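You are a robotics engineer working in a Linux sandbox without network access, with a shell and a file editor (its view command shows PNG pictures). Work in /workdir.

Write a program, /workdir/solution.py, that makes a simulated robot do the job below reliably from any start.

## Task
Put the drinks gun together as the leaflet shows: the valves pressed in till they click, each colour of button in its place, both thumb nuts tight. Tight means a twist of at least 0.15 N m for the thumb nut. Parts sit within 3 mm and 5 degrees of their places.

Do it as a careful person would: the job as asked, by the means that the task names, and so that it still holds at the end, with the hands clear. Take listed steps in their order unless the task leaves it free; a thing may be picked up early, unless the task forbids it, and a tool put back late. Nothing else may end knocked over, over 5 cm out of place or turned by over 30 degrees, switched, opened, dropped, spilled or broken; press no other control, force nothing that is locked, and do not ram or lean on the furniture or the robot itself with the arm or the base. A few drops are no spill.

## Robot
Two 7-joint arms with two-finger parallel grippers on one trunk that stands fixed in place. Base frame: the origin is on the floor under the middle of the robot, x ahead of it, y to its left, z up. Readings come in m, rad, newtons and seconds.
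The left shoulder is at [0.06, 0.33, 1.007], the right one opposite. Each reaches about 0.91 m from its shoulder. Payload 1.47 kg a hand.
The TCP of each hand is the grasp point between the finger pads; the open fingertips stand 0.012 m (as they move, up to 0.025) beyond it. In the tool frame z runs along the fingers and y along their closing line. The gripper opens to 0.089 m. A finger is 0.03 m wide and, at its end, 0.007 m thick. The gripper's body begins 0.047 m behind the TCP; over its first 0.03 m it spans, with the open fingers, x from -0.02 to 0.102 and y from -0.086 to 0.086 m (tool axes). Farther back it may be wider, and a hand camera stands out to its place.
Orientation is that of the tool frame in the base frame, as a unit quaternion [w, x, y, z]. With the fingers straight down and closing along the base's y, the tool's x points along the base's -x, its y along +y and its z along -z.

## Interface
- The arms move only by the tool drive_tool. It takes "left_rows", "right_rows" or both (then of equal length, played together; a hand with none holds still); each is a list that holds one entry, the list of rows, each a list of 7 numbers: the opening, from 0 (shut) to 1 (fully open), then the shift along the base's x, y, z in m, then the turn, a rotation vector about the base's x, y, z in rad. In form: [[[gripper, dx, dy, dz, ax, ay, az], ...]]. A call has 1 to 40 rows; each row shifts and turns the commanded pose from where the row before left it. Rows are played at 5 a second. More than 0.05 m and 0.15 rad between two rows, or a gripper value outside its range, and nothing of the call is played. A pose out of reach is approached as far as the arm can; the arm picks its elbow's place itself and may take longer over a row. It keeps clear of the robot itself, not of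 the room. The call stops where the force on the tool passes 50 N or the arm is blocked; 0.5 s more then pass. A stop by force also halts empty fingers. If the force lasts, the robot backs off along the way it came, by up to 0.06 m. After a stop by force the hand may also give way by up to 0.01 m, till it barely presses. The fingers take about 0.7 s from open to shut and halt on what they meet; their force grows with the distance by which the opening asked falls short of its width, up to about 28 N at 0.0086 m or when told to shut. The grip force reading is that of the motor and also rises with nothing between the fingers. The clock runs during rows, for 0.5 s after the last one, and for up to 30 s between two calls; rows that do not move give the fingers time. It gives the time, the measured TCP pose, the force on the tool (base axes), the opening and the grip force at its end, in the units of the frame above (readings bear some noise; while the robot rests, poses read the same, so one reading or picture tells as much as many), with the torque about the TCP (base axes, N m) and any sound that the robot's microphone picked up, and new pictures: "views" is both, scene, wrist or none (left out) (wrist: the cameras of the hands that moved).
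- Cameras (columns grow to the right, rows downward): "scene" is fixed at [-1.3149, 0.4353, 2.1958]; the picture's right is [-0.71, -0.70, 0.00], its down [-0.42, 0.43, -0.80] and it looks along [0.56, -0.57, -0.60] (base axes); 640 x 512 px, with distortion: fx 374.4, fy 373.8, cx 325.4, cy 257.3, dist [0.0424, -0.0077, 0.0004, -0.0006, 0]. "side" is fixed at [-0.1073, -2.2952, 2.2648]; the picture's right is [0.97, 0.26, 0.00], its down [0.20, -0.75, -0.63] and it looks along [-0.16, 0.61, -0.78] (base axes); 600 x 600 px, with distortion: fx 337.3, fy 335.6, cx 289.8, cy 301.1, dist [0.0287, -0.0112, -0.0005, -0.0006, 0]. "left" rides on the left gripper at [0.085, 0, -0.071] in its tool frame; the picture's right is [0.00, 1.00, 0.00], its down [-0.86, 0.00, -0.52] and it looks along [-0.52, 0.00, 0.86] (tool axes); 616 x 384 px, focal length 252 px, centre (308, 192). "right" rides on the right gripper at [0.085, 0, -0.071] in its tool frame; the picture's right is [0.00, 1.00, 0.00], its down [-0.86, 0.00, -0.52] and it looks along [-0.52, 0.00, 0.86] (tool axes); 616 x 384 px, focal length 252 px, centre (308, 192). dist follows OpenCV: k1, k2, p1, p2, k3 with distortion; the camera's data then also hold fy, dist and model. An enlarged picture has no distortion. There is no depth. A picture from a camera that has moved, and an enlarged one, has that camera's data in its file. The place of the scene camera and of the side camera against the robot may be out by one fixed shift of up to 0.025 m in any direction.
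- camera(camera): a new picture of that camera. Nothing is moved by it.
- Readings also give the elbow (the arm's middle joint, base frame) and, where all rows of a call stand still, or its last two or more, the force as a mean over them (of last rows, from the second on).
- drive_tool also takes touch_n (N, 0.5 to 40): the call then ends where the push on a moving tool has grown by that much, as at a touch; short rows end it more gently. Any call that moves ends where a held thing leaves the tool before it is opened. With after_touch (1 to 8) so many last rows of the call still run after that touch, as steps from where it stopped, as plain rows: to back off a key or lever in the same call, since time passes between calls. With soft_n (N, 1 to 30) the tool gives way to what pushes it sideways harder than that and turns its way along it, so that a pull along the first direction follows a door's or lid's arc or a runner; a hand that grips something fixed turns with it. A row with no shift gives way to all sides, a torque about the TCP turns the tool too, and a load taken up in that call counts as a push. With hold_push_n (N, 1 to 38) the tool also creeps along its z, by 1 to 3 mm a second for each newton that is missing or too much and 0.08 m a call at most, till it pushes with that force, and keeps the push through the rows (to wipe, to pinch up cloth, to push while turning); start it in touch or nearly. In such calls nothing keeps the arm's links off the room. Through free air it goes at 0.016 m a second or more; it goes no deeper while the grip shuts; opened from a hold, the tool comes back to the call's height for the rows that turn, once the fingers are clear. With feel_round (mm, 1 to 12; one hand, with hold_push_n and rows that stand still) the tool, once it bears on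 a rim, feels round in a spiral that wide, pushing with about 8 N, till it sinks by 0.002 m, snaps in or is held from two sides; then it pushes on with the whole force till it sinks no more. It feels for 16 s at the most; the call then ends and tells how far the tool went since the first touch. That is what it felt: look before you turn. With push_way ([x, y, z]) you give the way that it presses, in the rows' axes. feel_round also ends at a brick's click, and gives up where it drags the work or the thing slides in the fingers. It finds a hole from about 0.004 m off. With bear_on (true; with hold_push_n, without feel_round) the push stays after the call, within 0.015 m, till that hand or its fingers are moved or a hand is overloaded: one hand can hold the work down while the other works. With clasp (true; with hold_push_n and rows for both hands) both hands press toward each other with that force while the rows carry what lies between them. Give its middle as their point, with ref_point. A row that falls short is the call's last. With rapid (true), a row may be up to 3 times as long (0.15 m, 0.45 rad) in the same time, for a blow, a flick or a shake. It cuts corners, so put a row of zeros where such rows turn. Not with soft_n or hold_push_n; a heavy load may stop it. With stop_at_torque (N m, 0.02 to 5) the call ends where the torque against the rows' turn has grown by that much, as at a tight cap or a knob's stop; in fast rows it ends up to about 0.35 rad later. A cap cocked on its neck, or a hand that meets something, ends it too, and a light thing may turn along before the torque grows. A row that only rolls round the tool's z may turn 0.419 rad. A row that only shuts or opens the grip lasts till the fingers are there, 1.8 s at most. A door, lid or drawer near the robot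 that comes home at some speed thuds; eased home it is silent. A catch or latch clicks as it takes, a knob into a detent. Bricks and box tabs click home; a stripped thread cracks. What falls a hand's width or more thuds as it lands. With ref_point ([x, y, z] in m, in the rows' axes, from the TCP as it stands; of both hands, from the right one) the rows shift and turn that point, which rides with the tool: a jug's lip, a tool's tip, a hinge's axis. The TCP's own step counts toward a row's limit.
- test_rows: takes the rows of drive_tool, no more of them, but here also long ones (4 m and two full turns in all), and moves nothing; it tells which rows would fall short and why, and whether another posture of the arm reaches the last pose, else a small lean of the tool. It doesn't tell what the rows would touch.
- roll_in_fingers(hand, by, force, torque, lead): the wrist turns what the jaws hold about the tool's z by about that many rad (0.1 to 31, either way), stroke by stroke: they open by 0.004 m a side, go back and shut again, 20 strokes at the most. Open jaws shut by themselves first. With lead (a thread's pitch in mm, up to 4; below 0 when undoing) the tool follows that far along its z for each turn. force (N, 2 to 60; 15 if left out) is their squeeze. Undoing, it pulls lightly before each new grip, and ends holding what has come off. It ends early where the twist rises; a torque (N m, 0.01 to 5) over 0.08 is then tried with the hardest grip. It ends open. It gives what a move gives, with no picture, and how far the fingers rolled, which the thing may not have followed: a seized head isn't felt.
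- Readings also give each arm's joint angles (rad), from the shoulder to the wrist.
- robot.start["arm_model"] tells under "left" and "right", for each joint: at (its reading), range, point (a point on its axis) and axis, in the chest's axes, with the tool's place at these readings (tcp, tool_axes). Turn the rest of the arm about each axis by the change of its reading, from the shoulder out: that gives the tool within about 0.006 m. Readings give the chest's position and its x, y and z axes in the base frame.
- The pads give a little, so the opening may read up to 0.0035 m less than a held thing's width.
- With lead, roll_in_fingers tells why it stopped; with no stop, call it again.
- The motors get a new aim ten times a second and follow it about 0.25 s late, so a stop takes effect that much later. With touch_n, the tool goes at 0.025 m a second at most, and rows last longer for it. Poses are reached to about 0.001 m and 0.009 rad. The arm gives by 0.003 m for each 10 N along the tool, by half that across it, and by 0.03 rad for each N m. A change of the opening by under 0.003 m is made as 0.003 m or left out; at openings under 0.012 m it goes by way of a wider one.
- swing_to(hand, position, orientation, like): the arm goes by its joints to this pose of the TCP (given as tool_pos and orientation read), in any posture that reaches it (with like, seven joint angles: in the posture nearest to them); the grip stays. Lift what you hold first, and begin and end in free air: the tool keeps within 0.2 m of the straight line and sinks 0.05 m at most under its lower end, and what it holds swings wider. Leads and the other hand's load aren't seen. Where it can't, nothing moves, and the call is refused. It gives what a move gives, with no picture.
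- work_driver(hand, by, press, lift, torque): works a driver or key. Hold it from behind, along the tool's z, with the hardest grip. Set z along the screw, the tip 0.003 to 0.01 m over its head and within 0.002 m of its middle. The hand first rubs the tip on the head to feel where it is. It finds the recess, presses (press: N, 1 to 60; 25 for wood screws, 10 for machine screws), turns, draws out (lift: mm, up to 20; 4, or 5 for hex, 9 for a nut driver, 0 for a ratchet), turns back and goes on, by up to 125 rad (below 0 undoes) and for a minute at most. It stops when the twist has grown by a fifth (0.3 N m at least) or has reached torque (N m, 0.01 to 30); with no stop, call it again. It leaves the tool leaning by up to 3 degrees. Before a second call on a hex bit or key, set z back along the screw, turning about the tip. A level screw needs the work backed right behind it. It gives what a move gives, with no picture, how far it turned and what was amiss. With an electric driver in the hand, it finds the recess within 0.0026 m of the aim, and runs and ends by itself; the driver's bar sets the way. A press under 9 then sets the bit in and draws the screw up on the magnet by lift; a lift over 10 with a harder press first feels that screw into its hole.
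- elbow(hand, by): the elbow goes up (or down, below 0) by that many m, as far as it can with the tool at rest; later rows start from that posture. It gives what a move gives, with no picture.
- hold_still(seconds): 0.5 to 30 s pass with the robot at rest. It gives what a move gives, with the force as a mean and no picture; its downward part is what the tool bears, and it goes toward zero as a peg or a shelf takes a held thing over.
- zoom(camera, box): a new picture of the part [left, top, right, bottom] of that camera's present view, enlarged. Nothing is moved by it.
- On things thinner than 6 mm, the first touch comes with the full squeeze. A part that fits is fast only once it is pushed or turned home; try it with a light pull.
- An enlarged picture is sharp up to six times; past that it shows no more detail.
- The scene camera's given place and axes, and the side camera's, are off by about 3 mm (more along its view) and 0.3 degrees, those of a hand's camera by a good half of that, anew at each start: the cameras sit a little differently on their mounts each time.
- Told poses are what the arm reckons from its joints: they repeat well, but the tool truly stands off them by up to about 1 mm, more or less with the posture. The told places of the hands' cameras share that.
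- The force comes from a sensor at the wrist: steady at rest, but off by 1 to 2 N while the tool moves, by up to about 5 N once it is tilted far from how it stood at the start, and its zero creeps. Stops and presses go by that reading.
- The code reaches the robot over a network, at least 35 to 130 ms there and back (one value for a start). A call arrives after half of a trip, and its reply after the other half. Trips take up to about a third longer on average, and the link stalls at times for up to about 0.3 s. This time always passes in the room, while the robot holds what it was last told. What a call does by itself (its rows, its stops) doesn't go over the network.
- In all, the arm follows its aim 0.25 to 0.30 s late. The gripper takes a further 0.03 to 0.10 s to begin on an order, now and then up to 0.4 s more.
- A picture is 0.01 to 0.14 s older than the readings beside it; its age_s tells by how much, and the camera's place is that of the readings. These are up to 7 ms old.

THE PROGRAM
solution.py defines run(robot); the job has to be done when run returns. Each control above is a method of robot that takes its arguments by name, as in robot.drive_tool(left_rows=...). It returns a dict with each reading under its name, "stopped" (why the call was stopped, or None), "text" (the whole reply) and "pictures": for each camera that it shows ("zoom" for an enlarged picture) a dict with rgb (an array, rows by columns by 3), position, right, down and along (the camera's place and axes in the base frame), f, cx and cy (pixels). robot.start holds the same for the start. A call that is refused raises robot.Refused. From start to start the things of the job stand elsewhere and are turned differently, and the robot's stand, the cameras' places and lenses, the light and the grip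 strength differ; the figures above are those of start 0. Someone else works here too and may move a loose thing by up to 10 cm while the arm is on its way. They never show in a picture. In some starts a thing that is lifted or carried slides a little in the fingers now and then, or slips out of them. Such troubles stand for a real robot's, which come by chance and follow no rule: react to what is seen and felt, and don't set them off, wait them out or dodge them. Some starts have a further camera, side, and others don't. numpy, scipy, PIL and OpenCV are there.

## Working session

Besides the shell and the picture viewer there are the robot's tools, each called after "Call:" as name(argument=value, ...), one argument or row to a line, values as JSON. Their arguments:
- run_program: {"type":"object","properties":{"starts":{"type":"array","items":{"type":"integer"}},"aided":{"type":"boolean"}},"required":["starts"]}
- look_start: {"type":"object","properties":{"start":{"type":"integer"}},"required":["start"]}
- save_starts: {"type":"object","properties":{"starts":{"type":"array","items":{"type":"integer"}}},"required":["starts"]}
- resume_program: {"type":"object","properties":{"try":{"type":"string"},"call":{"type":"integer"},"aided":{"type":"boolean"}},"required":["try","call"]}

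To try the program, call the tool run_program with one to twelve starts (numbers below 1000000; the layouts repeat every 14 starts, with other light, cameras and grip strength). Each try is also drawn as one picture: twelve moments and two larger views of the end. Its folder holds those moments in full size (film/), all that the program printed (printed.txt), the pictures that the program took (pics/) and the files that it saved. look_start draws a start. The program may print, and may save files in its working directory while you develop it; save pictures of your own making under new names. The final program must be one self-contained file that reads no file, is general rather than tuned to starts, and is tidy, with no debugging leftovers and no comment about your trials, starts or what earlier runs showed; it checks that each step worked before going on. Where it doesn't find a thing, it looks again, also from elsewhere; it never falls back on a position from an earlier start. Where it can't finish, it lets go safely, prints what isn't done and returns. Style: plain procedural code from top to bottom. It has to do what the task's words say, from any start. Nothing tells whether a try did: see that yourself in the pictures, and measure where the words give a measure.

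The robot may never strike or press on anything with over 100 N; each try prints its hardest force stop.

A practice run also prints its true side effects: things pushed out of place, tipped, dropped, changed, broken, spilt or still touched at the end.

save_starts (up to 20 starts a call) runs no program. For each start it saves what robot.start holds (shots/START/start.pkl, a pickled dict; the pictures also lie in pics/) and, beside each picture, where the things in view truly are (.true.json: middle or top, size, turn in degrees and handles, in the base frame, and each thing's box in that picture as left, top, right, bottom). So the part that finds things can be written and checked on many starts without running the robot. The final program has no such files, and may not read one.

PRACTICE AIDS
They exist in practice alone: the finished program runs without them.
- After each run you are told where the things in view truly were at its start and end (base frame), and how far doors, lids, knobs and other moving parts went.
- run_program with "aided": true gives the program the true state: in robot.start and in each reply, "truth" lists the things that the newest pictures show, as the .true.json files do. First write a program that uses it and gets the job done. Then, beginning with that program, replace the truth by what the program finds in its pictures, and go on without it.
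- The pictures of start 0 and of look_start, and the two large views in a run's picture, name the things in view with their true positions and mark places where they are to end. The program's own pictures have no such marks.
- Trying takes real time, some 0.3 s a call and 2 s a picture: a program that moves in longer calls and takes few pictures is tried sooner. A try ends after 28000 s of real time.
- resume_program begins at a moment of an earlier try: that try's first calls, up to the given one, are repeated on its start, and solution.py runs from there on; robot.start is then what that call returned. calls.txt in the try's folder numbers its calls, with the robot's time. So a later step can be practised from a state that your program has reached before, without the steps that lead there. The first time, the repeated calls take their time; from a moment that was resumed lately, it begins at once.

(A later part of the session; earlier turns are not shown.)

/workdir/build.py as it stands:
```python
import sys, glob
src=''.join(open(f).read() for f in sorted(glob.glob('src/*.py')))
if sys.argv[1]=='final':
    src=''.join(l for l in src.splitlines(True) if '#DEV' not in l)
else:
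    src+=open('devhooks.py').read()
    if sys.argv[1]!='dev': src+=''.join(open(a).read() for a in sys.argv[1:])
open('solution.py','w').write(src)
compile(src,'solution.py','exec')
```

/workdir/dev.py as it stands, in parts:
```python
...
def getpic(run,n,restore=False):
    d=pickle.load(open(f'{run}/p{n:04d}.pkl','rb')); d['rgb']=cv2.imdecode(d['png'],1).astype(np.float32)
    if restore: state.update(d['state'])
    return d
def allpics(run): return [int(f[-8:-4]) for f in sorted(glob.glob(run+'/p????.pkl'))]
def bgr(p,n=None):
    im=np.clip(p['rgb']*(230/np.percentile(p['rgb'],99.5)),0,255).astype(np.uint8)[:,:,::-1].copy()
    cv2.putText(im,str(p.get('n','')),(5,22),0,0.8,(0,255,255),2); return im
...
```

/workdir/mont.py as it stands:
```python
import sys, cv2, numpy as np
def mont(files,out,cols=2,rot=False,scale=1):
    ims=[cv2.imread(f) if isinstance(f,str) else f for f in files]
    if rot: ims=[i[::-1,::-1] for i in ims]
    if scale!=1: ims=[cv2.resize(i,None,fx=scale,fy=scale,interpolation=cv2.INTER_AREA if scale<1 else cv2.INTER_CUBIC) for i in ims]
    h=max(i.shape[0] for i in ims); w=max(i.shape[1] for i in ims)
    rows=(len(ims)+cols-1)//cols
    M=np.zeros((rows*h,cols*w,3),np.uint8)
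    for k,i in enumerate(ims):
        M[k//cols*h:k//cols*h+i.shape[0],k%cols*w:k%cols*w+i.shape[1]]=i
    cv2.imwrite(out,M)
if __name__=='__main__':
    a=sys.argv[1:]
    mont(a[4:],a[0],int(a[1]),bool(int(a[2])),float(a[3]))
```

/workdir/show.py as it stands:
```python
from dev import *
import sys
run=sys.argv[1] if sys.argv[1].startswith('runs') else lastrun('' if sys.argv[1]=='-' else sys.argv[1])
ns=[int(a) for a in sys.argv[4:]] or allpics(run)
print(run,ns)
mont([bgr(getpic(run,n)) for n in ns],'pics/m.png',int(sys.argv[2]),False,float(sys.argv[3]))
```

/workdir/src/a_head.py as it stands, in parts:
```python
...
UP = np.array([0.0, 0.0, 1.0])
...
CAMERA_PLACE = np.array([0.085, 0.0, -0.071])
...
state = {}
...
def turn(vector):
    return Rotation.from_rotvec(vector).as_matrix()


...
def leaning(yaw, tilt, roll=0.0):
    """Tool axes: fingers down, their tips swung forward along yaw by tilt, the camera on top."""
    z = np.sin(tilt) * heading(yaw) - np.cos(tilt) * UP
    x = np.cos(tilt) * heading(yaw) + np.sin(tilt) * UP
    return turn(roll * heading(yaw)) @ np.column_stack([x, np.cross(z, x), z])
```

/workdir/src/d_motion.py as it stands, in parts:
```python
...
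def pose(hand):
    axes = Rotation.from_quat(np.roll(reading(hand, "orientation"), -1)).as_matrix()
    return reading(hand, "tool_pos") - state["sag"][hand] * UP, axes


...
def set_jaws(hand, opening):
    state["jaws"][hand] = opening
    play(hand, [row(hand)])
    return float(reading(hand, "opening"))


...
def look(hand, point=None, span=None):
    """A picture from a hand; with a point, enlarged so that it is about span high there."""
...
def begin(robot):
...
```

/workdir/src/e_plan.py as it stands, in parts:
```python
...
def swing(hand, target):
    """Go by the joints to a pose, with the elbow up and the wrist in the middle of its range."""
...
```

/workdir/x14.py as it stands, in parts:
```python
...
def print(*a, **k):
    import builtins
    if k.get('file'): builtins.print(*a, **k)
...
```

```bash
cd /workdir; cat > S <<'E'
#!/bin/bash
# S rundir... : stray summary
for r in "$@"; do echo == $r; ./L $r | grep -E "DROP|TROUBLE|REGRIP|SWEEP|locate|FAILED" | awk '!/locate/ || $(NF-3)>0.38' | sed -E 's/(locate [a-z ]+)\[[^]]*\] /\1/' | cut -c1-150; done
E
chmod +x S; ./S runs/028_start{1,4,5,6}
```

```text
== runs/028_start1
[299] DROP green button 4 10
[300] TROUBLE green button dropped
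[326] locate green button [559.85 -98.47 739.28] [-0.96 -0.25 -0.08] 0.62 gap -1.471 False
[328] REGRIP green button right 4.475 yaw 0.257 tilt 1.2 -0.35 axis [-0.43 -0. -0.9 ] 2 0.016 0.029
[338] TROUBLE green button the part slipped out of the fingers
[364] locate green button [605.24 -37.63 738.81] [0.98 0.01 0.2 ] 0.498 gap -4.026 False
[437] locate green button [605.52 -37.32 739.8 ] [-0.99 -0.11 -0.08] 0.554 gap -0.921 False
[439] REGRIP green button right 20.192 yaw 1.574 tilt 0.25 0.25 axis [-0.12 -0.99 0.05] 2 0.018 0.031
[459] locate green button [544.33 -62.39 740.06] [-0.98 -0.2 -0.07] 0.594 gap -0.751 False
[460] REGRIP green button right 4.545 yaw 0.2 tilt 1.2 -0.35 axis [-0.43 0. -0.9 ] 2 0.016 0.029
[480] locate green button [517.99 -86.03 740.08] [-0. 0. 1.] 0.692 gap -0.356 False
[511] DROP orange button 5 11
[512] TROUBLE orange button dropped
[541] locate orange button [ 627.56 -108.48 739.71] [ 0.96 -0.24 -0.14] 0.622 gap -1.258 False
[543] REGRIP orange button right 13.608 yaw -0.24 tilt 0.0 0.144 axis [ 0.99 -0. 0.14] 2 0.016 0.029
[563] locate orange button [ 617.69 -186.37 739.54] [-0.79 0.6 -0.13] 0.625 gap -1.345 False
[564] REGRIP orange button right 5.842 yaw 5.634 tilt 1.2 -0.35 axis [-0.48 -0. -0.88] 2 0.016 0.029
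[584] locate orange button [ 617.74 -187.62 739.46] [-0. -0. 1.] 0.75 gap -1.036 False
[636] DROP blue button 0 6
[637] TROUBLE blue button dropped
[708] TROUBLE nut the part slipped out of the fingers
[734] locate nut [ 794.52 -210.04 741.42] [-0. -0. -1.] 0.672 gap -1.551 False
[736] REGRIP nut right 16.47 yaw -0.313 tilt 1.1 -0.35 axis [-0.89 0. 0.45] 2 0.013 0.026
[756] locate nut [ 593.82 -162.9 741.79] [-0.96 -0.28 0.01] 0.599 gap -1.54 False
[757] REGRIP nut right 0.641 yaw 0.286 tilt 1.2 -0.35 axis [-0.35 -0. -0.94] 2 0.023 0.036
[777] locate nut [ 568.82 -163.33 742.17] [0. 0. 1.] 0.658 gap -0.664 False
[791] DROP nut 3 9
[792] TROUBLE nut dropped
[818] locate nut [ 628.99 -136.95 740.73] [ 0. -0. -1.] 0.629 gap -2.277 False
[820] REGRIP nut right 14.293 yaw 0.024 tilt -0.35 1.2 axis [0.34 0. 0.94] 2 0.013 0.026
[840] locate nut [ 641.79 -163.26 742.18] [ 0.88 -0.48 0. ] 0.545 gap -1.145 False
[841] REGRIP nut right 2.25 yaw -0.499 tilt -0.2 1.2 axis [ 0.98 0. -0.2 ] 2 0.023 0.036
[861] locate nut [ 641.22 -163.18 742.94] [ 0. -0. 1.] 0.659 gap 0.011 False
[929] DROP nut 0 6
[930] TROUBLE nut dropped
[958] locate nut [805.5 14.2 836.5] [0. 0. 1.] 0.655 gap 1.744 False
[1000] TROUBLE nut it is not in its place
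[1027] locate nut [806.12 15.03 831.24] [-0. -0. 1.] 0.627 gap -0.183 False
[1066] TROUBLE nut it is not in its place
[1093] locate nut [805.78 14.17 830.5 ] [-0. 0. 1.] 0.609 gap -0.938 False
[1130] TROUBLE nut it is not in its place
[1157] locate nut [805.19 14.06 831.08] [-0. -0. 1.] 0.635 gap -0.337 False
== runs/028_start4
[282] DROP yellow button 2 8
[283] TROUBLE yellow button dropped
[309] locate yellow button [ 661.27 -134.28 738.36] [-0. 0. 1.] 0.687 gap -1.097 False
[382] DROP white button 0 5
[383] TROUBLE white button dropped
[456] DROP face plate 1 7
[457] TROUBLE face plate dropped
[485] locate face plate [755.64 14.57 814.07] [0. 0. 1.] 0.674 gap -3.721 False
[491] locate face plate [781.15 14.61 815.75] [-0.05 -0.04 1. ] 0.435 gap -3.486 False
[503] locate face plate [785.09 35.42 709.27] [-0.02 -0.72 0.7 ] 0.428 gap -68.35 False
[509] locate face plate [753.75 43.81 797.29] [ 0. -0.75 0.66] 0.511 gap -9.717 False
[521] locate face plate [646.45 28.51 733.82] [0. 0.8 0.6] 0.469 gap -49.192 False
[553] locate face plate [756.13 15.81 815.37] [ 0. -0. 1.] 0.643 gap -2.491 False
[576] DROP nut 1 7
[577] TROUBLE nut dropped
[607] locate nut [ 759.07 -156.34 744.26] [-0.24 0.55 0.8 ] 0.451 gap -3.247 False
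[635] locate nut [ 759.27 -155.36 743.16] [-0.25 0.55 0.8 ] 0.628 gap -3.914 False
[649] REGRIP nut right 5.568 yaw 5.353 tilt 0.75 0.115 axis [ 0.11 0. -0.99] 2 0.023 0.036
[669] locate nut [ 697.19 -159.16 741.22] [0. 0. 1.] 0.664 gap -0.852 False
[676] TROUBLE nut it is no longer where it was seen
[703] locate nut [ 646.19 -107.41 741.05] [ 0.71 -0.71 0.02] 0.498 gap -1.371 False
[707] REGRIP nut right 5.29 yaw -0.787 tilt -0.2 1.2 axis [ 0.98 -0. -0.22] 2 0.023 0.036
[727] locate nut [ 670.5 -108.54 741.61] [0. 0. 1.] 0.68 gap -0.374 False
== runs/028_start5
[242] DROP retainer 5 11
[243] TROUBLE retainer dropped
[269] locate retainer [766.71 109.38 743.57] [ 0.15 -0.03 0.99] 0.836 gap -0.66 False
[280] TROUBLE retainer the fingers did not shut on it
[306] locate retainer [779.57 78.82 742.71] [ 0.13 -0.03 0.99] 0.825 gap 0.442 False
[307] SWEEP retainer left 24.024 [14.14 14.14 0. ] 0.003 yaw -0.785 0.296 2 2
[319] locate retainer [787.15 86.38 740.13] [-0.06 -0.05 1. ] 0.41 gap -4.972 False
[319] TROUBLE retainer it did not stay where it was put
[344] locate retainer [787.24 85.59 741.36] [ 0.12 -0.03 0.99] 0.851 gap -0.124 False
[345] SWEEP retainer left 23.625 [ 6. 10.39 0. ] 0.003 yaw -0.524 0.296 2 2
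[357] locate retainer [791. 87.51 740.46] [0.06 0.05 1. ] 0.576 gap -3.237 False
[357] SWEEP retainer left 29.831 [10. 17.32 0. ] 0.003 yaw -0.524 0.565 2 2
[369] locate retainer [792.1 87.86 740.07] [-0.02 -0.05 1. ] 0.495 gap -4.331 False
[369] TROUBLE retainer it did not stay where it was put
[394] locate retainer [791.9 87.81 740.57] [ 0.1 -0.02 0.99] 0.76 gap -0.917 False
[395] SWEEP retainer left 24.541 [14.14 14.14 0. ] 0.003 yaw -0.785 0.296 2 2
[407] TROUBLE retainer it did not stay where it was put
[432] locate retainer [792.84 87.47 740.14] [ 0.1 -0.04 0.99] 0.756 gap -1.091 False
[433] SWEEP retainer left 24.151 [14.14 14.14 0. ] 0.003 yaw -0.785 0.296 2 2
[445] locate retainer [819.12 92.74 739.02] [0.08 0.03 1. ] 0.398 gap -1.783 False
[445] TROUBLE retainer it did not stay where it was put
[470] locate retainer [794.84 87.95 741.55] [ 0.11 -0.01 0.99] 0.762 gap 0.494 False
[471] SWEEP retainer left 23.626 [17.32 10. 0. ] 0.003 yaw -1.047 0.296 2 2
[483] locate retainer [819.6 92.46 739.18] [-0. 0. 1.] 0.384 gap -3.975 False
[483] TROUBLE retainer it did not stay where it was put
[508] locate retainer [794.94 88.18 740.57] [ 0.11 -0.02 0.99] 0.856 gap -0.287 False
[509] SWEEP retainer left 23.852 [10. 17.32 0. ] 0.003 yaw -0.524 0.296 2 2
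[521] locate retainer [796.38 93.45 732.53] [-0.23 -0.7 0.68] 0.387 gap -37.153 False
[521] TROUBLE retainer it did not stay where it was put
[546] locate retainer [795.07 88. 740.27] [ 0.1 -0.03 0.99] 0.773 gap -0.7 False
[547] SWEEP retainer left 24.208 [10. 17.32 0. ] 0.003 yaw -0.524 0.296 2 2
[559] locate retainer [819.28 92.88 736.37] [0.16 0.08 0.98] 0.395 gap -9.324 False
[559] TROUBLE retainer it did not stay where it was put
[559] FAILED retainer
== runs/028_start6
[170] TROUBLE valve it is no longer where it was seen
[204] DROP valve 0 6
[205] TROUBLE valve dropped
[231] locate valve [732.59 -6.51 820.08] [0. 0. 1.] 0.64 gap 1.183 False
[275] DROP valve 2 8
[276] TROUBLE valve dropped
[302] locate valve [646.12 180.12 737.1 ] [-1. 0.04 -0. ] 0.448 gap 0.27 False
[379] locate valve [645.78 179.66 735.17] [-1. 0.04 0.01] 0.449 gap -1.813 False
[423] REGRIP valve right 3.26 yaw 6.245 tilt 1.2 -0.35 axis [-0.35 -0. -0.94] 2 0.01 0.023
[428] TROUBLE valve the fingers met something on their way to it
[449] REGRIP valve right 5.974 yaw 6.454 tilt 1.2 -0.35 axis [-0.35 0. -0.94] 2 0.01 0.023
[454] TROUBLE valve the fingers met something on their way to it
[475] REGRIP valve right 7.616 yaw 6.035 tilt 1.2 -0.35 axis [-0.35 -0. -0.94] 2 0.01 0.023
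[480] TROUBLE valve the fingers met something on their way to it
[503] REGRIP valve left 16.306 yaw 6.245 tilt -0.2 -0.19 axis [-0.98 0. 0.19] 2 0.01 0.023
[523] locate valve [ 520.31 -136.47 736.25] [-0.7 0.71 -0.05] 0.517 gap -0.594 False
[524] REGRIP valve left 4.175 yaw 5.486 tilt 1.2 -0.35 axis [-0.41 -0. -0.91] 2 0.01 0.023
[544] locate valve [ 519.97 -136.16 745.64] [0. 0. 1.] 0.687 gap 0.215 False
[590] DROP retainer 1 7
[591] TROUBLE retainer dropped
[619] locate retainer [699.17 105.61 743.41] [-0. 0. 1.] 0.837 gap -1.088 False
[630] TROUBLE retainer the fingers did not shut on it
[656] locate retainer [707.59 79.23 745.12] [ 0.03 -0.16 0.99] 0.818 gap 0.664 False
[657] TROUBLE retainer no hand has the room and the reach to take it and put it in
[677] FAILED retainer
```

```bash
cd /workdir; ./L runs/028_start5 | awk -F'[][]' '$2>=269 && $2<=283' | grep -v -E "still|test|TRUTH" | cut -c1-220;  ./L runs/028_start6 | awk -F'[][]' '($2>=619 && $2<=633) || ($2>=423 && $2<=430)' | grep -v -E "still|test" | sed -E 's/TRUTH.*(retain[^ ]* [^ ]* [^ ]*).*/\1/' | cut -c1-220; python3 - <<'E'
from dev import *
a=[n for n in allpics('runs/028_start5') if 262<n<310]; b=[n for n in allpics('runs/028_start6') if 615<n<660]; print(a,b)
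ims=[bgr(getpic('runs/028_start5',n)) for n in (266,269,277,306)]+[bgr(getpic('runs/028_start6',n)) for n in (616,619,627,656)]
mont(ims,'pics/m.png',4,False,0.75)
E
```

```text
[269] locate retainer [767.13 109.18 746.03] [766.71 109.38 743.57] [ 0.15 -0.03 0.99] 0.836 gap -0.66 False
[271] PLAN retainer left cost 28.556 9.534 (0.55, -0.01, -0.24, np.float64(0.0043)) yaws 0.259 -0.001
[273] drive l 8 t 352.8 [693.3 13.6 889. ] F [0.88, 0.29, 0.05] M [-0.07, 0.09, -0.03] w 88.8 0.1 
[274] gun [ 0.11 -0.02 0. ] -0.001 0.701 [754.57 14.9 804.53]
[276] drive l 6 t 355.2 [757.9 112.1 844.5] F [0.83, 0.59, 0.03] M [-0.08, 0.07, -0.03] w 62.1 0.0 
[277] measure retainer [0.26 0.05 0. ] [766.6 109.5 741.75] 0.853
[278] drive l 2 t 356.6 [758.1 112.3 808.7] F [0.7, 0.6, 0.1] M [-0.08, 0.09, -0.04] w 62.1 0.1 
[279] drive l 9 {'touch_n': 5} t 359.1 [757.9 111.7 769.8] F [0.5, 0.6, 0.2] M [-0.08, 0.08, -0.03] w 62.1 0.0 
[280] drive l 1 t 360.6 [759.2 111.8 773.8] F [0.19, 1.23, 3.43] M [-0.09, 0.1, -0.04] w 0.0 20.8 
[280] TROUBLE retainer the fingers did not shut on it
[281] drive l 1 t 362.1 [759.1 111.7 774.1] F [0.56, 0.58, 1.49] M [-0.1, 0.07, -0.03] w 6.1 0.1 
[282] drive l 6 t 363.9 [759.7 110.4 819.6] F [0.4, 0.6, 0.0] M [-0.09, 0.05, -0.04] w 6.1 0.2 
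[423] REGRIP valve right 3.26 yaw 6.245 tilt 1.2 -0.35 axis [-0.35 -0. -0.94] 2 0.01 0.023
[425] drive r 26 t 570.5 [621. 180. 794.9] F [-0.16, 1.33, 0.27] M [-0.02, 0.05, -0.2] w 23.1 0.0 
[426] measure valve [-0.77 -0.11 0. ] [660.5 178.96 736.83] 0.427
[427] drive r 2 t 571.9 [620. 180. 795.1] F [-0.1, 1.2, 0.7] M [-0.02, 0.05, -0.2] w 23.1 0.0 
[428] drive r 8 {'touch_n': 5} t 574.1 [619.9 179.6 764.6] F [-0.2, 1.2, 1.0] M [-0.02, 0.08, -0.21] w 23.1 0.0 stopped in row 8 (right hand): touch
[428] TROUBLE valve the fingers met something on their way to it
[429] drive r 6 t 576.0 [618.6 178.8 810. ] F [-0.1, 1.2, 0.8] M [-0.03, 0.07, -0.2] w 23.1 0.0 
[619] locate retainer [699.56 105.25 744.83] [699.17 105.61 743.41] [-0. 0. 1.] 0.837 gap -1.088 False
[620] retain[0.7, 0.106, 0.744]t0y-78.0
[621] PLAN retainer right cost 11.852 3.91 (0.65, 0, -0.24, 0) yaws 0.386 -0.0
[623] drive r 5 t 818.8 [693.4 14.5 888. ] F [0.36, 1.22, 0.81] M [-0.1, 0.01, -0.11] w 88.4 0.1 
[624] gun [ 0.03 -0.35 0. ] 0.0 0.666 [754.31 15.34 803.33]
[626] drive r 7 t 821.2 [692.5 110.1 839.2] F [0.14, 1.31, 0.8] M [-0.09, 0.05, -0.14] w 62.4 0.0 
[627] measure retainer [ 0.34 -0.11 0. ] [699.51 105.5 741.83] 0.834
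[628] drive r 2 t 822.7 [693.3 109.4 803.5] F [0.0, 1.1, 1.0] M [-0.08, 0.06, -0.13] w 62.4 0.1 
[629] drive r 9 {'touch_n': 5} t 825.2 [693.5 109.6 764.2] F [-0.1, 1.1, 0.9] M [-0.1, 0.04, -0.14] w 62.4 0.1 
[630] drive r 1 t 826.9 [694.7 111.5 773.5] F [-0.87, 0.68, 6.97] M [-0.06, 0.07, -0.14] w 0.0 21.3 stopped in row 1 (right hand): the force on the tool passed its limit at 50 N (the readings are from after the stop); th
[630] TROUBLE retainer the fingers did not shut on it
[631] drive r 1 t 827.9 [695.9 111. 773. ] F [-0.44, 1.12, 1.85] M [-0.08, 0.0, -0.14] w 6.0 0.1 
[632] drive r 6 t 829.8 [696.4 111.1 818. ] F [-0.1, 0.9, 0.8] M [-0.07, 0.03, -0.13] w 6.0 0.1 
[263, 266, 269, 274, 277, 285, 288, 291, 294, 297, 300, 303, 306] [616, 619, 624, 627, 635, 638, 641, 644, 647, 650, 653, 656]
```

View /workdir/pics/m.png

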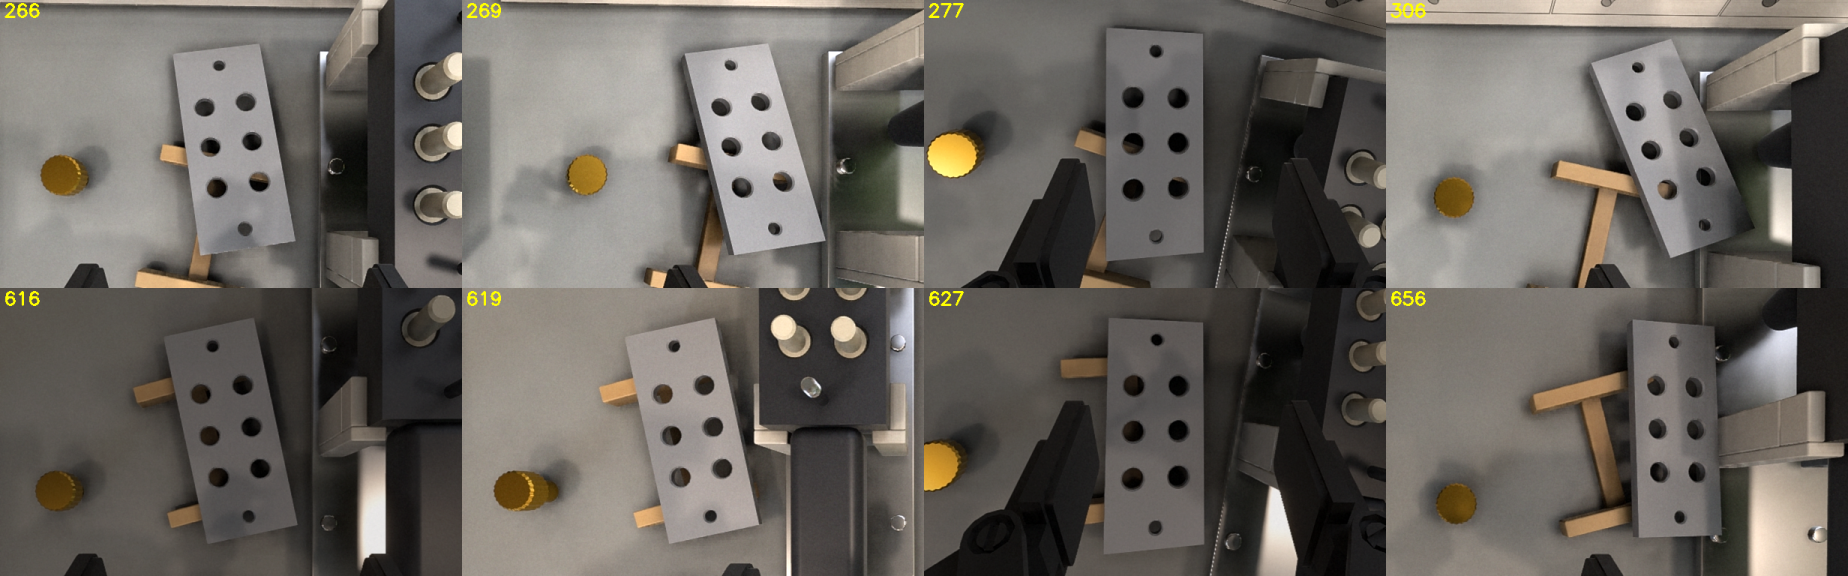

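```bash
cd /workdir; for r in runs/026_* runs/028_*; do ./L $r | grep -E "PLAN (retainer|face)" | sed -E 's/np.float64//; s/.*PLAN (...)[a-z ]* (left|right) cost ([0-9.]*) [0-9.]* (\(.*\)) yaws.*/\1 \2 \3 \4/' | tr '\n' ';'; echo; done; ./L runs/028_start6 | awk -F'[][]' '($2>=160 && $2<=204)' | grep -E "measure|still|locate|TRUTH|PLAN" | sed -E 's/TRUTH.*face p/face p/' | cut -c1-420;  ./L runs/028_start1 | awk -F'[][]' '($2>=959 && $2<=1001)' | grep -E "top|stroke|pull|gun|touch" | cut -c1-200; python3 show.py runs/028_start6 4 0.75 170 183 186 426 434 443 446 449
```

```text
ret left 2.077 (0.65, 0, 0, 0);fac left 6.092 (0.65, 0, 0.16, 0);
ret right 3.935 (0.65, 0, -0.08, 0);fac right 9.716 (0.45, 0, 0.16, 0);
ret left 4.023 (0.75, 0, -0.08, 0);fac right 5.088 (0.65, 0, 0, 0);
ret left 7.41 (0.65, 0, -0.08, 0);fac left 6.514 (0.65, 0, 0.08, 0);
ret left 1.62 (0.65, 0, 0, 0);fac right 5.025 (0.65, 0, 0, 0);
ret left 1.379 (0.65, 0, 0, 0);fac left 1.946 (0.75, 0, 0, 0);
ret right 3.478 (0.65, 0, -0.08, 0);fac right 1.548 (0.55, 0, 0, 0);
ret left 5.453 (0.65, 0, 0, 0);fac left 4.054 (0.55, 0, 0, 0);
ret left 13.838 (0.45, 0, -0.24, 0);ret left 11.027 (0.75, -0.01, -0.16, 0);fac right 5.657 (0.65, 0, 0, 0);
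ret left 1.381 (0.65, 0, 0, 0);fac left 2.218 (0.75, 0, 0, 0);
ret left 9.599 (0.65, 0, -0.16, 0);fac left 11.024 (0.75, 0, 0.24, 0);
ret left 11.681 (0.55, 0, -0.16, 0);fac right 1.022 (0.65, 0, 0, 0);
ret right 3.932 (0.65, 0, -0.08, 0);fac right 8.147 (0.55, 0, 0.16, 0);
ret left 1.885 (0.55, 0, 0, 0);fac right 5.653 (0.65, 0, 0, 0);
ret left 1.381 (0.65, 0, 0, 0);ret left 28.556 (0.55, -0.01, -0.24, (0.0043));
ret left 3.898 (0.65, 0, -0.08, 0);ret right 11.852 (0.65, 0, -0.24, 0);
[167] PLAN valve right cost 0.044 0.043 (0.65, 0, 0, 0) yaws 0.524 0.525
[170] measure valve [-0.36 -0.47 0. ] [569.67 162.02 733.83] 0.371
[189] still retainer [0. 0. 0. 0.83 0.86 0.86]
[189] still face plate [0.83 0. 0.64 0. 0. 0. ]
[189] still nut [0. 0. 0. 0.68 0.72 0.77]
[189] still red button [0. 0.75 0. 0. 0.54 0. ]
[189] still valve [0. 0. 0. 0. 0.75 0. ]
[189] still valve [0. 0. 0. 0. 0.71 0. ]
[189] still orange button [0.66 0.73 0. 0. 0. 0. ]
[189] still blue button [0. 0.72 0. 0. 0. 0. ]
[189] still nut [0.71 0. 0.69 0. 0. 0. ]
[189] still yellow button [0. 0.71 0. 0. 0. 0. ]
[189] still green button [0. 0.62 0. 0. 0. 0. ]
[189] still white button [0.68 0.69 0.61 0. 0. 0. ]
[190] face p[0.759, -0.097, 0.747]t0y-89.0 valve [0.754, 0.003, 0.803]t1y-112.0 valve [0.78, 0.003, 0.803]t0y-112.0 valve [0.779, 0.028, 0.804]t0y-79.0 valve [0.563, 0.203, 0.749]t0y-81.0 valve [0.57, 0.162, 0.749]t0y-81.0 valve [0.754, 0.028, 0.803]t1y-80.0 thumb [0.665, 0.206, 0.741]t0y-120.0 thumb [0.756, -0.167, 0.741]t0y-109.0
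[191] PLAN valve right cost 0.044 0.043 (0.65, 0, 0, 0) yaws 0.524 0.525
[197] measure valve [-0.23 -0.34 0. ] [569.8 162.15 733.83] 0.446
[964] gun [ 0.22 -0.25 0. ] 0.0 0.62 [755.05 15.79 805.33]
[967] drive l 9 {'touch_n': 5} t 1299.6 [802.8 16.4 867. ] F [0.9, -0.5, -0.2] M [0.07, 0.08, 0.07] w 28.8 0.1 
[969] drive l 9 {'stop_at_torque': 0.25} t 1303.1 [804.5 18.7 866.5] F [-0.6, -1.2, 2.0] M [0.13, 0.15, -0.03] w 22.3 27.8 
[970] pull -5.9 [ 0.39 0.09 -0.3 ]
[981] drive l 8 {'stop_at_torque': 0.22} t 1349.9 [803.6 18.9 862.6] F [0.6, -1.6, -0.2] M [0.06, -0.01, -0.01] w 22.3 27.4 
[981] stroke 0.22 False -0.805
[987] drive l 8 {'touch_n': 3.0} t 1358.2 [803.7 17.7 870.6] F [1.2, -0.4, 0.3] M [0.05, 0.11, 0.0] w 12.4 0.0 stopped in row 8 (left hand): touch
[987] top True [ 0.54 0.7 -1.15]
[994] drive l 8 {'stop_at_torque': 0.22} t 1372.5 [804.3 19.5 862.1] F [0.1, -1.3, -0.2] M [0.14, 0.08, -0.02] w 22.1 28.1 
[994] stroke 0.22 False -0.802
[1000] drive l 8 {'touch_n': 3.0} t 1380.8 [803.8 17.3 869.9] F [1.1, -0.5, 1.9] M [0.07, 0.12, -0.01] w 12.0 0.1 
[1000] top False [ 0.64 0.3 -1.85]
runs/028_start6 [170, 183, 186, 426, 434, 443, 446, 449]Traceback (most recent call last):
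  File "/workdir/show.py", line 6, in <module>
    mont([bgr(getpic(run,n)) for n in ns],'pics/m.png',int(sys.argv[2]),False,float(sys.argv[3]))
              ~~~~~~^^^^^^^
  File "/workdir/dev.py", line 27, in getpic
    d=pickle.load(open(f'{run}/p{n:04d}.pkl','rb')); d['rgb']=cv2.imdecode(d['png'],1).astype(np.float32)
                  ~~~~^^^^^^^^^^^^^^^^^^^^^^^^^^^^
FileNotFoundError: [Errno 2] No such file or directory: 'runs/028_start6/p0434.pkl'
```

```bash
cd /workdir; for r in runs/026_* runs/028_*; do echo -n "${r#runs/} "; ./L $r | grep -E "^\[[0-9]*\] measure" | awk '{printf "%s%s ", substr($3,1,2), substr($NF,2,3)}'; echo; done; python3 - <<'E'
from dev import *
print([n for n in allpics('runs/028_start6') if 420<n<505])
E
python3 show.py runs/028_start6 4 0.75 170 197 186 426 452 478 376 379
```

```text
026_start28 va.72 va.69 va.68 va.72 va.69 va.68 re.85 re.67 ye.62 gr.66 or.67 wh.59 bl.65 fa.77 nu.63 nu.68 
026_start29 va.64 va.65 va.60 va.64 va.47 va.55 va.57 va.60 re.79 re.56 ye.55 gr.56 or.51 wh.44 bl.53 fa.70 nu.51 nu.54 
026_start30 va.69 va.67 va.54 va.70 va.69 va.69 re.85 re.64 ye.61 gr.59 or.62 wh.51 bl.62 fa.78 nu.64 nu.65 
026_start31 va.64 va.60 va.62 va.59 va.58 va.60 re.85 re.65 ye.64 gr.6 or.65 wh.50 bl.62 fa.75 nu.66 nu.66 
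026_start32 va.67 va.68 va.66 va.69 va.68 va.69 re.85 re.64 ye.68 gr.61 or.63 wh.49 bl.64 fa.76 
026_start33 va.65 va.66 va.57 va.58 va.62 va.64 re.83 re.65 ye.63 gr.61 or.68 wh.49 bl.66 bl.57 fa.72 nu.60 nu.56 
026_start34 va.64 va.65 va.63 va.62 va.39 va.66 re.82 re.63 ye.61 gr.58 or.56 wh.50 bl.55 fa.77 nu.51 nu.53 
026_start35 va.61 va.62 va.51 va.64 va.63 va.64 re.81 re.59 ye.61 gr.53 or.62 wh.50 bl.58 fa.76 nu.50 nu.51 
026_start36 va.45 va.62 va.61 va.61 va.61 va.61 re.82 re.81 re.56 ye.58 gr.53 or.54 wh.41 bl.53 fa.77 nu.54 nu.61 
026_start37 va.67 va.68 va.67 va.67 va.66 va.66 re.83 re.63 ye.65 gr.61 or.59 wh.51 bl.59 fa.77 nu.59 nu.62 
026_start38 va.63 va.61 va.59 va.62 va.63 va.62 re.82 re.62 ye.61 gr.56 or.56 wh.45 bl.54 fa.70 nu.57 nu.62 
026_start39 va.68 va.67 va.69 va.65 va.66 va.63 re.85 re.65 ye.68 gr.64 or.66 or.39 or.62 wh.52 bl.62 fa.80 nu.57 nu.58 
028_start1 va.72 va.70 va.72 va.70 va.70 va.68 re.86 re.72 ye.71 gr.63 gr.55 gr.46 gr.57 gr.69 or.70 or.60 or.51 or.71 wh.64 bl.69 fa.74 nu.59 nu.63 nu.55 nu.58 nu.66 nu.59 nu.59 nu.45 
028_start4 va.64 va.65 va.63 va.63 va.65 va.65 re.81 re.60 ye.60 ye.60 gr.53 or.59 wh.46 bl.53 fa.78 nu.57 nu.52 nu.04 nu.53 nu.64 nu.57 
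028_start5 va.65 va.67 va.66 va.67 va.67 va.66 re.84 re.85 
028_start6 va.59 va.65 va.66 va.61 va.37 va.44 va.51 va.61 va.42 va.42 va.41 va.50 va.39 va.57 re.85 re.83 
[421, 426, 432, 435, 438, 441, 444, 447, 452, 458, 461, 464, 467, 470, 473, 478, 484, 487, 490, 493, 496, 499]
runs/028_start6 [170, 197, 186, 426, 452, 478, 376, 379]
```

View /workdir/pics/m.png

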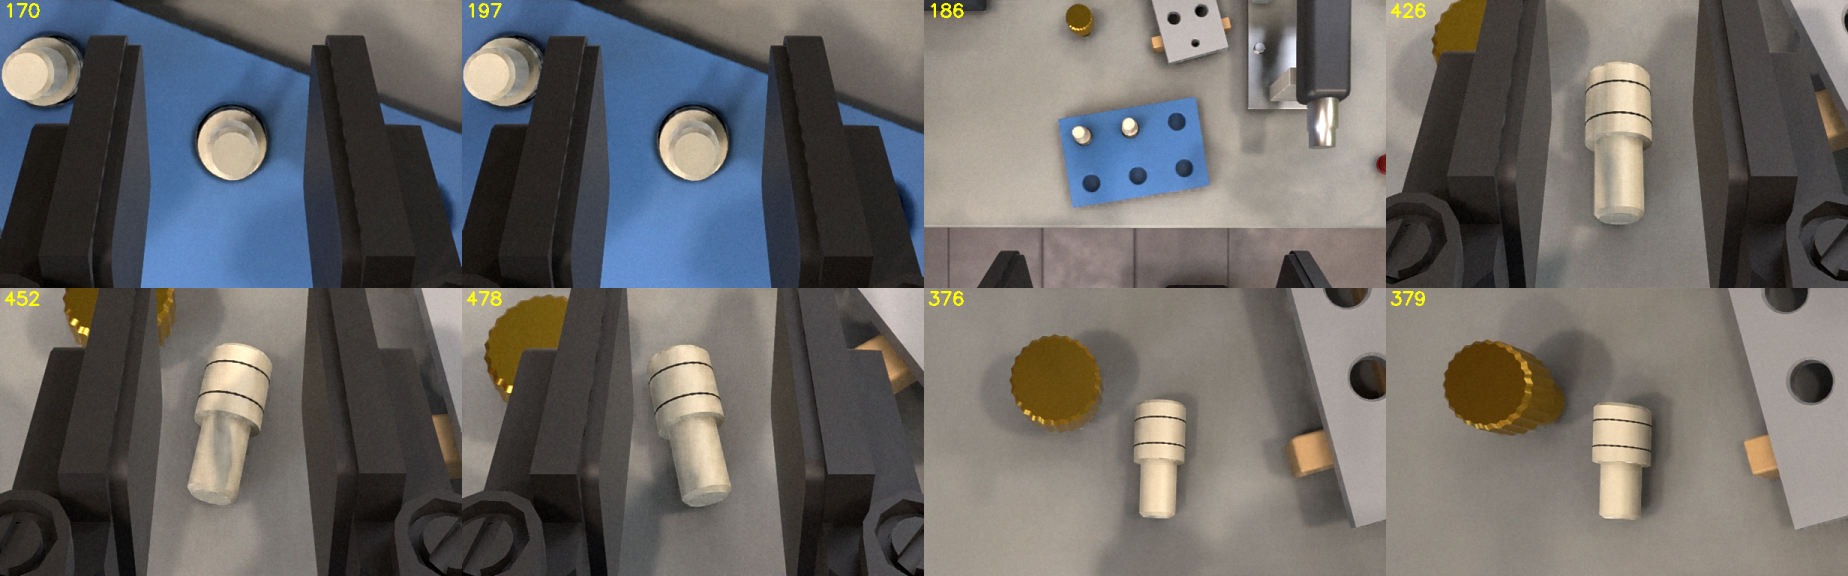

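```bash
cd /workdir; ./L runs/028_start6 | awk -F'[][]' '($2==428 || $2==454 || $2==480)' | grep drive | cut -c1-200; cat > x15.py <<'E'
def run(robot):
    begin(robot)
    state['jaws']['left'] = 0.023
    for k, yaw in enumerate((0.0, np.pi / 2)):
        swing('left', (np.array([0.45, 0.15, 1.0]), leaning(yaw, 0))); set_jaws('left', 0.023)
        if k == 0:
            z = np.array([0, 1.0, 0]); x = np.array([0, 0, 1.0])
            tool = np.column_stack([x, np.cross(z, x), z]); tool = turn([0.54, 0, 0]) @ tool
            swing('right', (np.array([0.45, -0.2, 1.09]) - tool @ CAMERA_PLACE, tool))
        pic = look('right'); 
        pic = look('right', pose('left')[0] + 0.09 * UP, 0.3)
        _pk.dump(pose('left'), open(f'left{k}.pkl', 'wb'))
E
python3 build.py x15.py
```

```text
[428] drive r 8 {'touch_n': 5} t 574.1 [619.9 179.6 764.6] F [-0.2, 1.2, 1.0] M [-0.02, 0.08, -0.21] w 23.1 0.0 stopped in row 8 (right hand): touch
[454] drive r 8 {'touch_n': 5} t 600.8 [620.3 175.1 766.1] F [0.0, 1.0, 1.2] M [-0.06, 0.1, -0.18] w 22.8 0.0 stopped in row 8 (right hand): touch
[480] drive r 8 {'touch_n': 5} t 627.4 [621. 185.3 765.7] F [0.1, 1.0, 1.2] M [0.03, 0.12, -0.18] w 22.4 0.0 stopped in row 8 (right hand): touch
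```

Call:
run_program(
  starts=[0],
  aided=true,
)

```text
start 0: the program crashed; ended at 5 s after 3 calls; force stops 0; side effects: none; picture: runs/029_start0/film.png
truly, at the start (base frame, m): red button middle [0.535, -0.042, 0.738], turned -108.0 degrees; yellow button middle [0.514, -0.13, 0.738], turned -64.0 degrees; green button middle [0.626, -0.137, 0.738], turned -82.0 degrees; orange button middle [0.672, -0.19, 0.738], turned -81.0 degrees; white button middle [0.63, -0.049, 0.738], turned -108.0 degrees; blue button middle [0.564, -0.119, 0.738], turned -62.0 degrees; retainer plate middle [0.774, 0.139, 0.744], turned -87.0 degrees; face plate middle [0.744, -0.095, 0.747], turned -112.0 degrees; valve cartridge middle [0.568, 0.19, 0.749], turned -107.0 degrees; valve cartridge middle [0.556, 0.15, 0.749], turned -107.0 degrees; valve cartridge middle [0.544, 0.11, 0.749], turned -107.0 degrees; valve cartridge middle [0.609, 0.178, 0.749], turned -107.0 degrees; valve cartridge middle [0.597, 0.138, 0.749], turned -107.0 degrees; valve cartridge middle [0.584, 0.098, 0.749], turned -107.0 degrees; thumb nut middle [0.68, 0.097, 0.741], turned -66.0 degrees; thumb nut middle [0.716, -0.183, 0.741], turned -116.0 degrees
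truly, at the end (base frame, m): red button middle [0.535, -0.042, 0.738], turned -108.0 degrees; yellow button middle [0.514, -0.13, 0.738], turned -64.0 degrees; green button middle [0.626, -0.137, 0.738], turned -82.0 degrees; orange button middle [0.672, -0.19, 0.738], turned -81.0 degrees; white button middle [0.63, -0.049, 0.738], turned -108.0 degrees; blue button middle [0.564, -0.119, 0.738], turned -62.0 degrees; retainer plate middle [0.774, 0.139, 0.744], turned -87.0 degrees; face plate middle [0.744, -0.095, 0.747], turned -112.0 degrees; valve cartridge middle [0.568, 0.19, 0.749], turned -107.0 degrees; valve cartridge middle [0.556, 0.15, 0.749], turned -107.0 degrees; valve cartridge middle [0.544, 0.11, 0.749], turned -107.0 degrees; valve cartridge middle [0.609, 0.178, 0.749], turned -107.0 degrees; valve cartridge middle [0.597, 0.138, 0.749], turned -107.0 degrees; valve cartridge middle [0.584, 0.098, 0.749], turned -107.0 degrees; thumb nut middle [0.68, 0.097, 0.741], turned -66.0 degrees; thumb nut middle [0.716, -0.183, 0.741], turned -116.0 degrees
Traceback (most recent call last):
  File "solution.py", line 583, in call
    reply = getattr(state["robot"], control)(**arguments)
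Refused: it found no way there; nothing moved

The above exception was the direct cause of the following exception:

Traceback (most recent call last):
  File "solution.py", line 2019, in run
    swing('right', (np.array([0.45, -0.2, 1.09]) - tool @ CAMERA_PLACE, tool))
    ~~~~~^^^^^^^^^^^^^^^^^^^^^^^^^^^^^^^^^^^^^^^^^^^^^^^^^^^^^^^^^^^^^^^^^^^^^
  File "solution.py", line 904, in swing
    call("swing_to", hand=hand, position=[float(v) for v in target[0]], like=[float(v) for v in like],
    ~~~~^^^^^^^^^^^^^^^^^^^^^^^^^^^^^^^^^^^^^^^^^^^^^^^^^^^^^^^^^^^^^^^^^^^^^^^^^^^^^^^^^^^^^^^^^^^^^^
  File "solution.py", line 585, in call
    raise Trouble(f"{control} was refused: {refusal}") from refusal
<run_path>.Trouble: swing_to was refused: it found no way there; nothing moved
```

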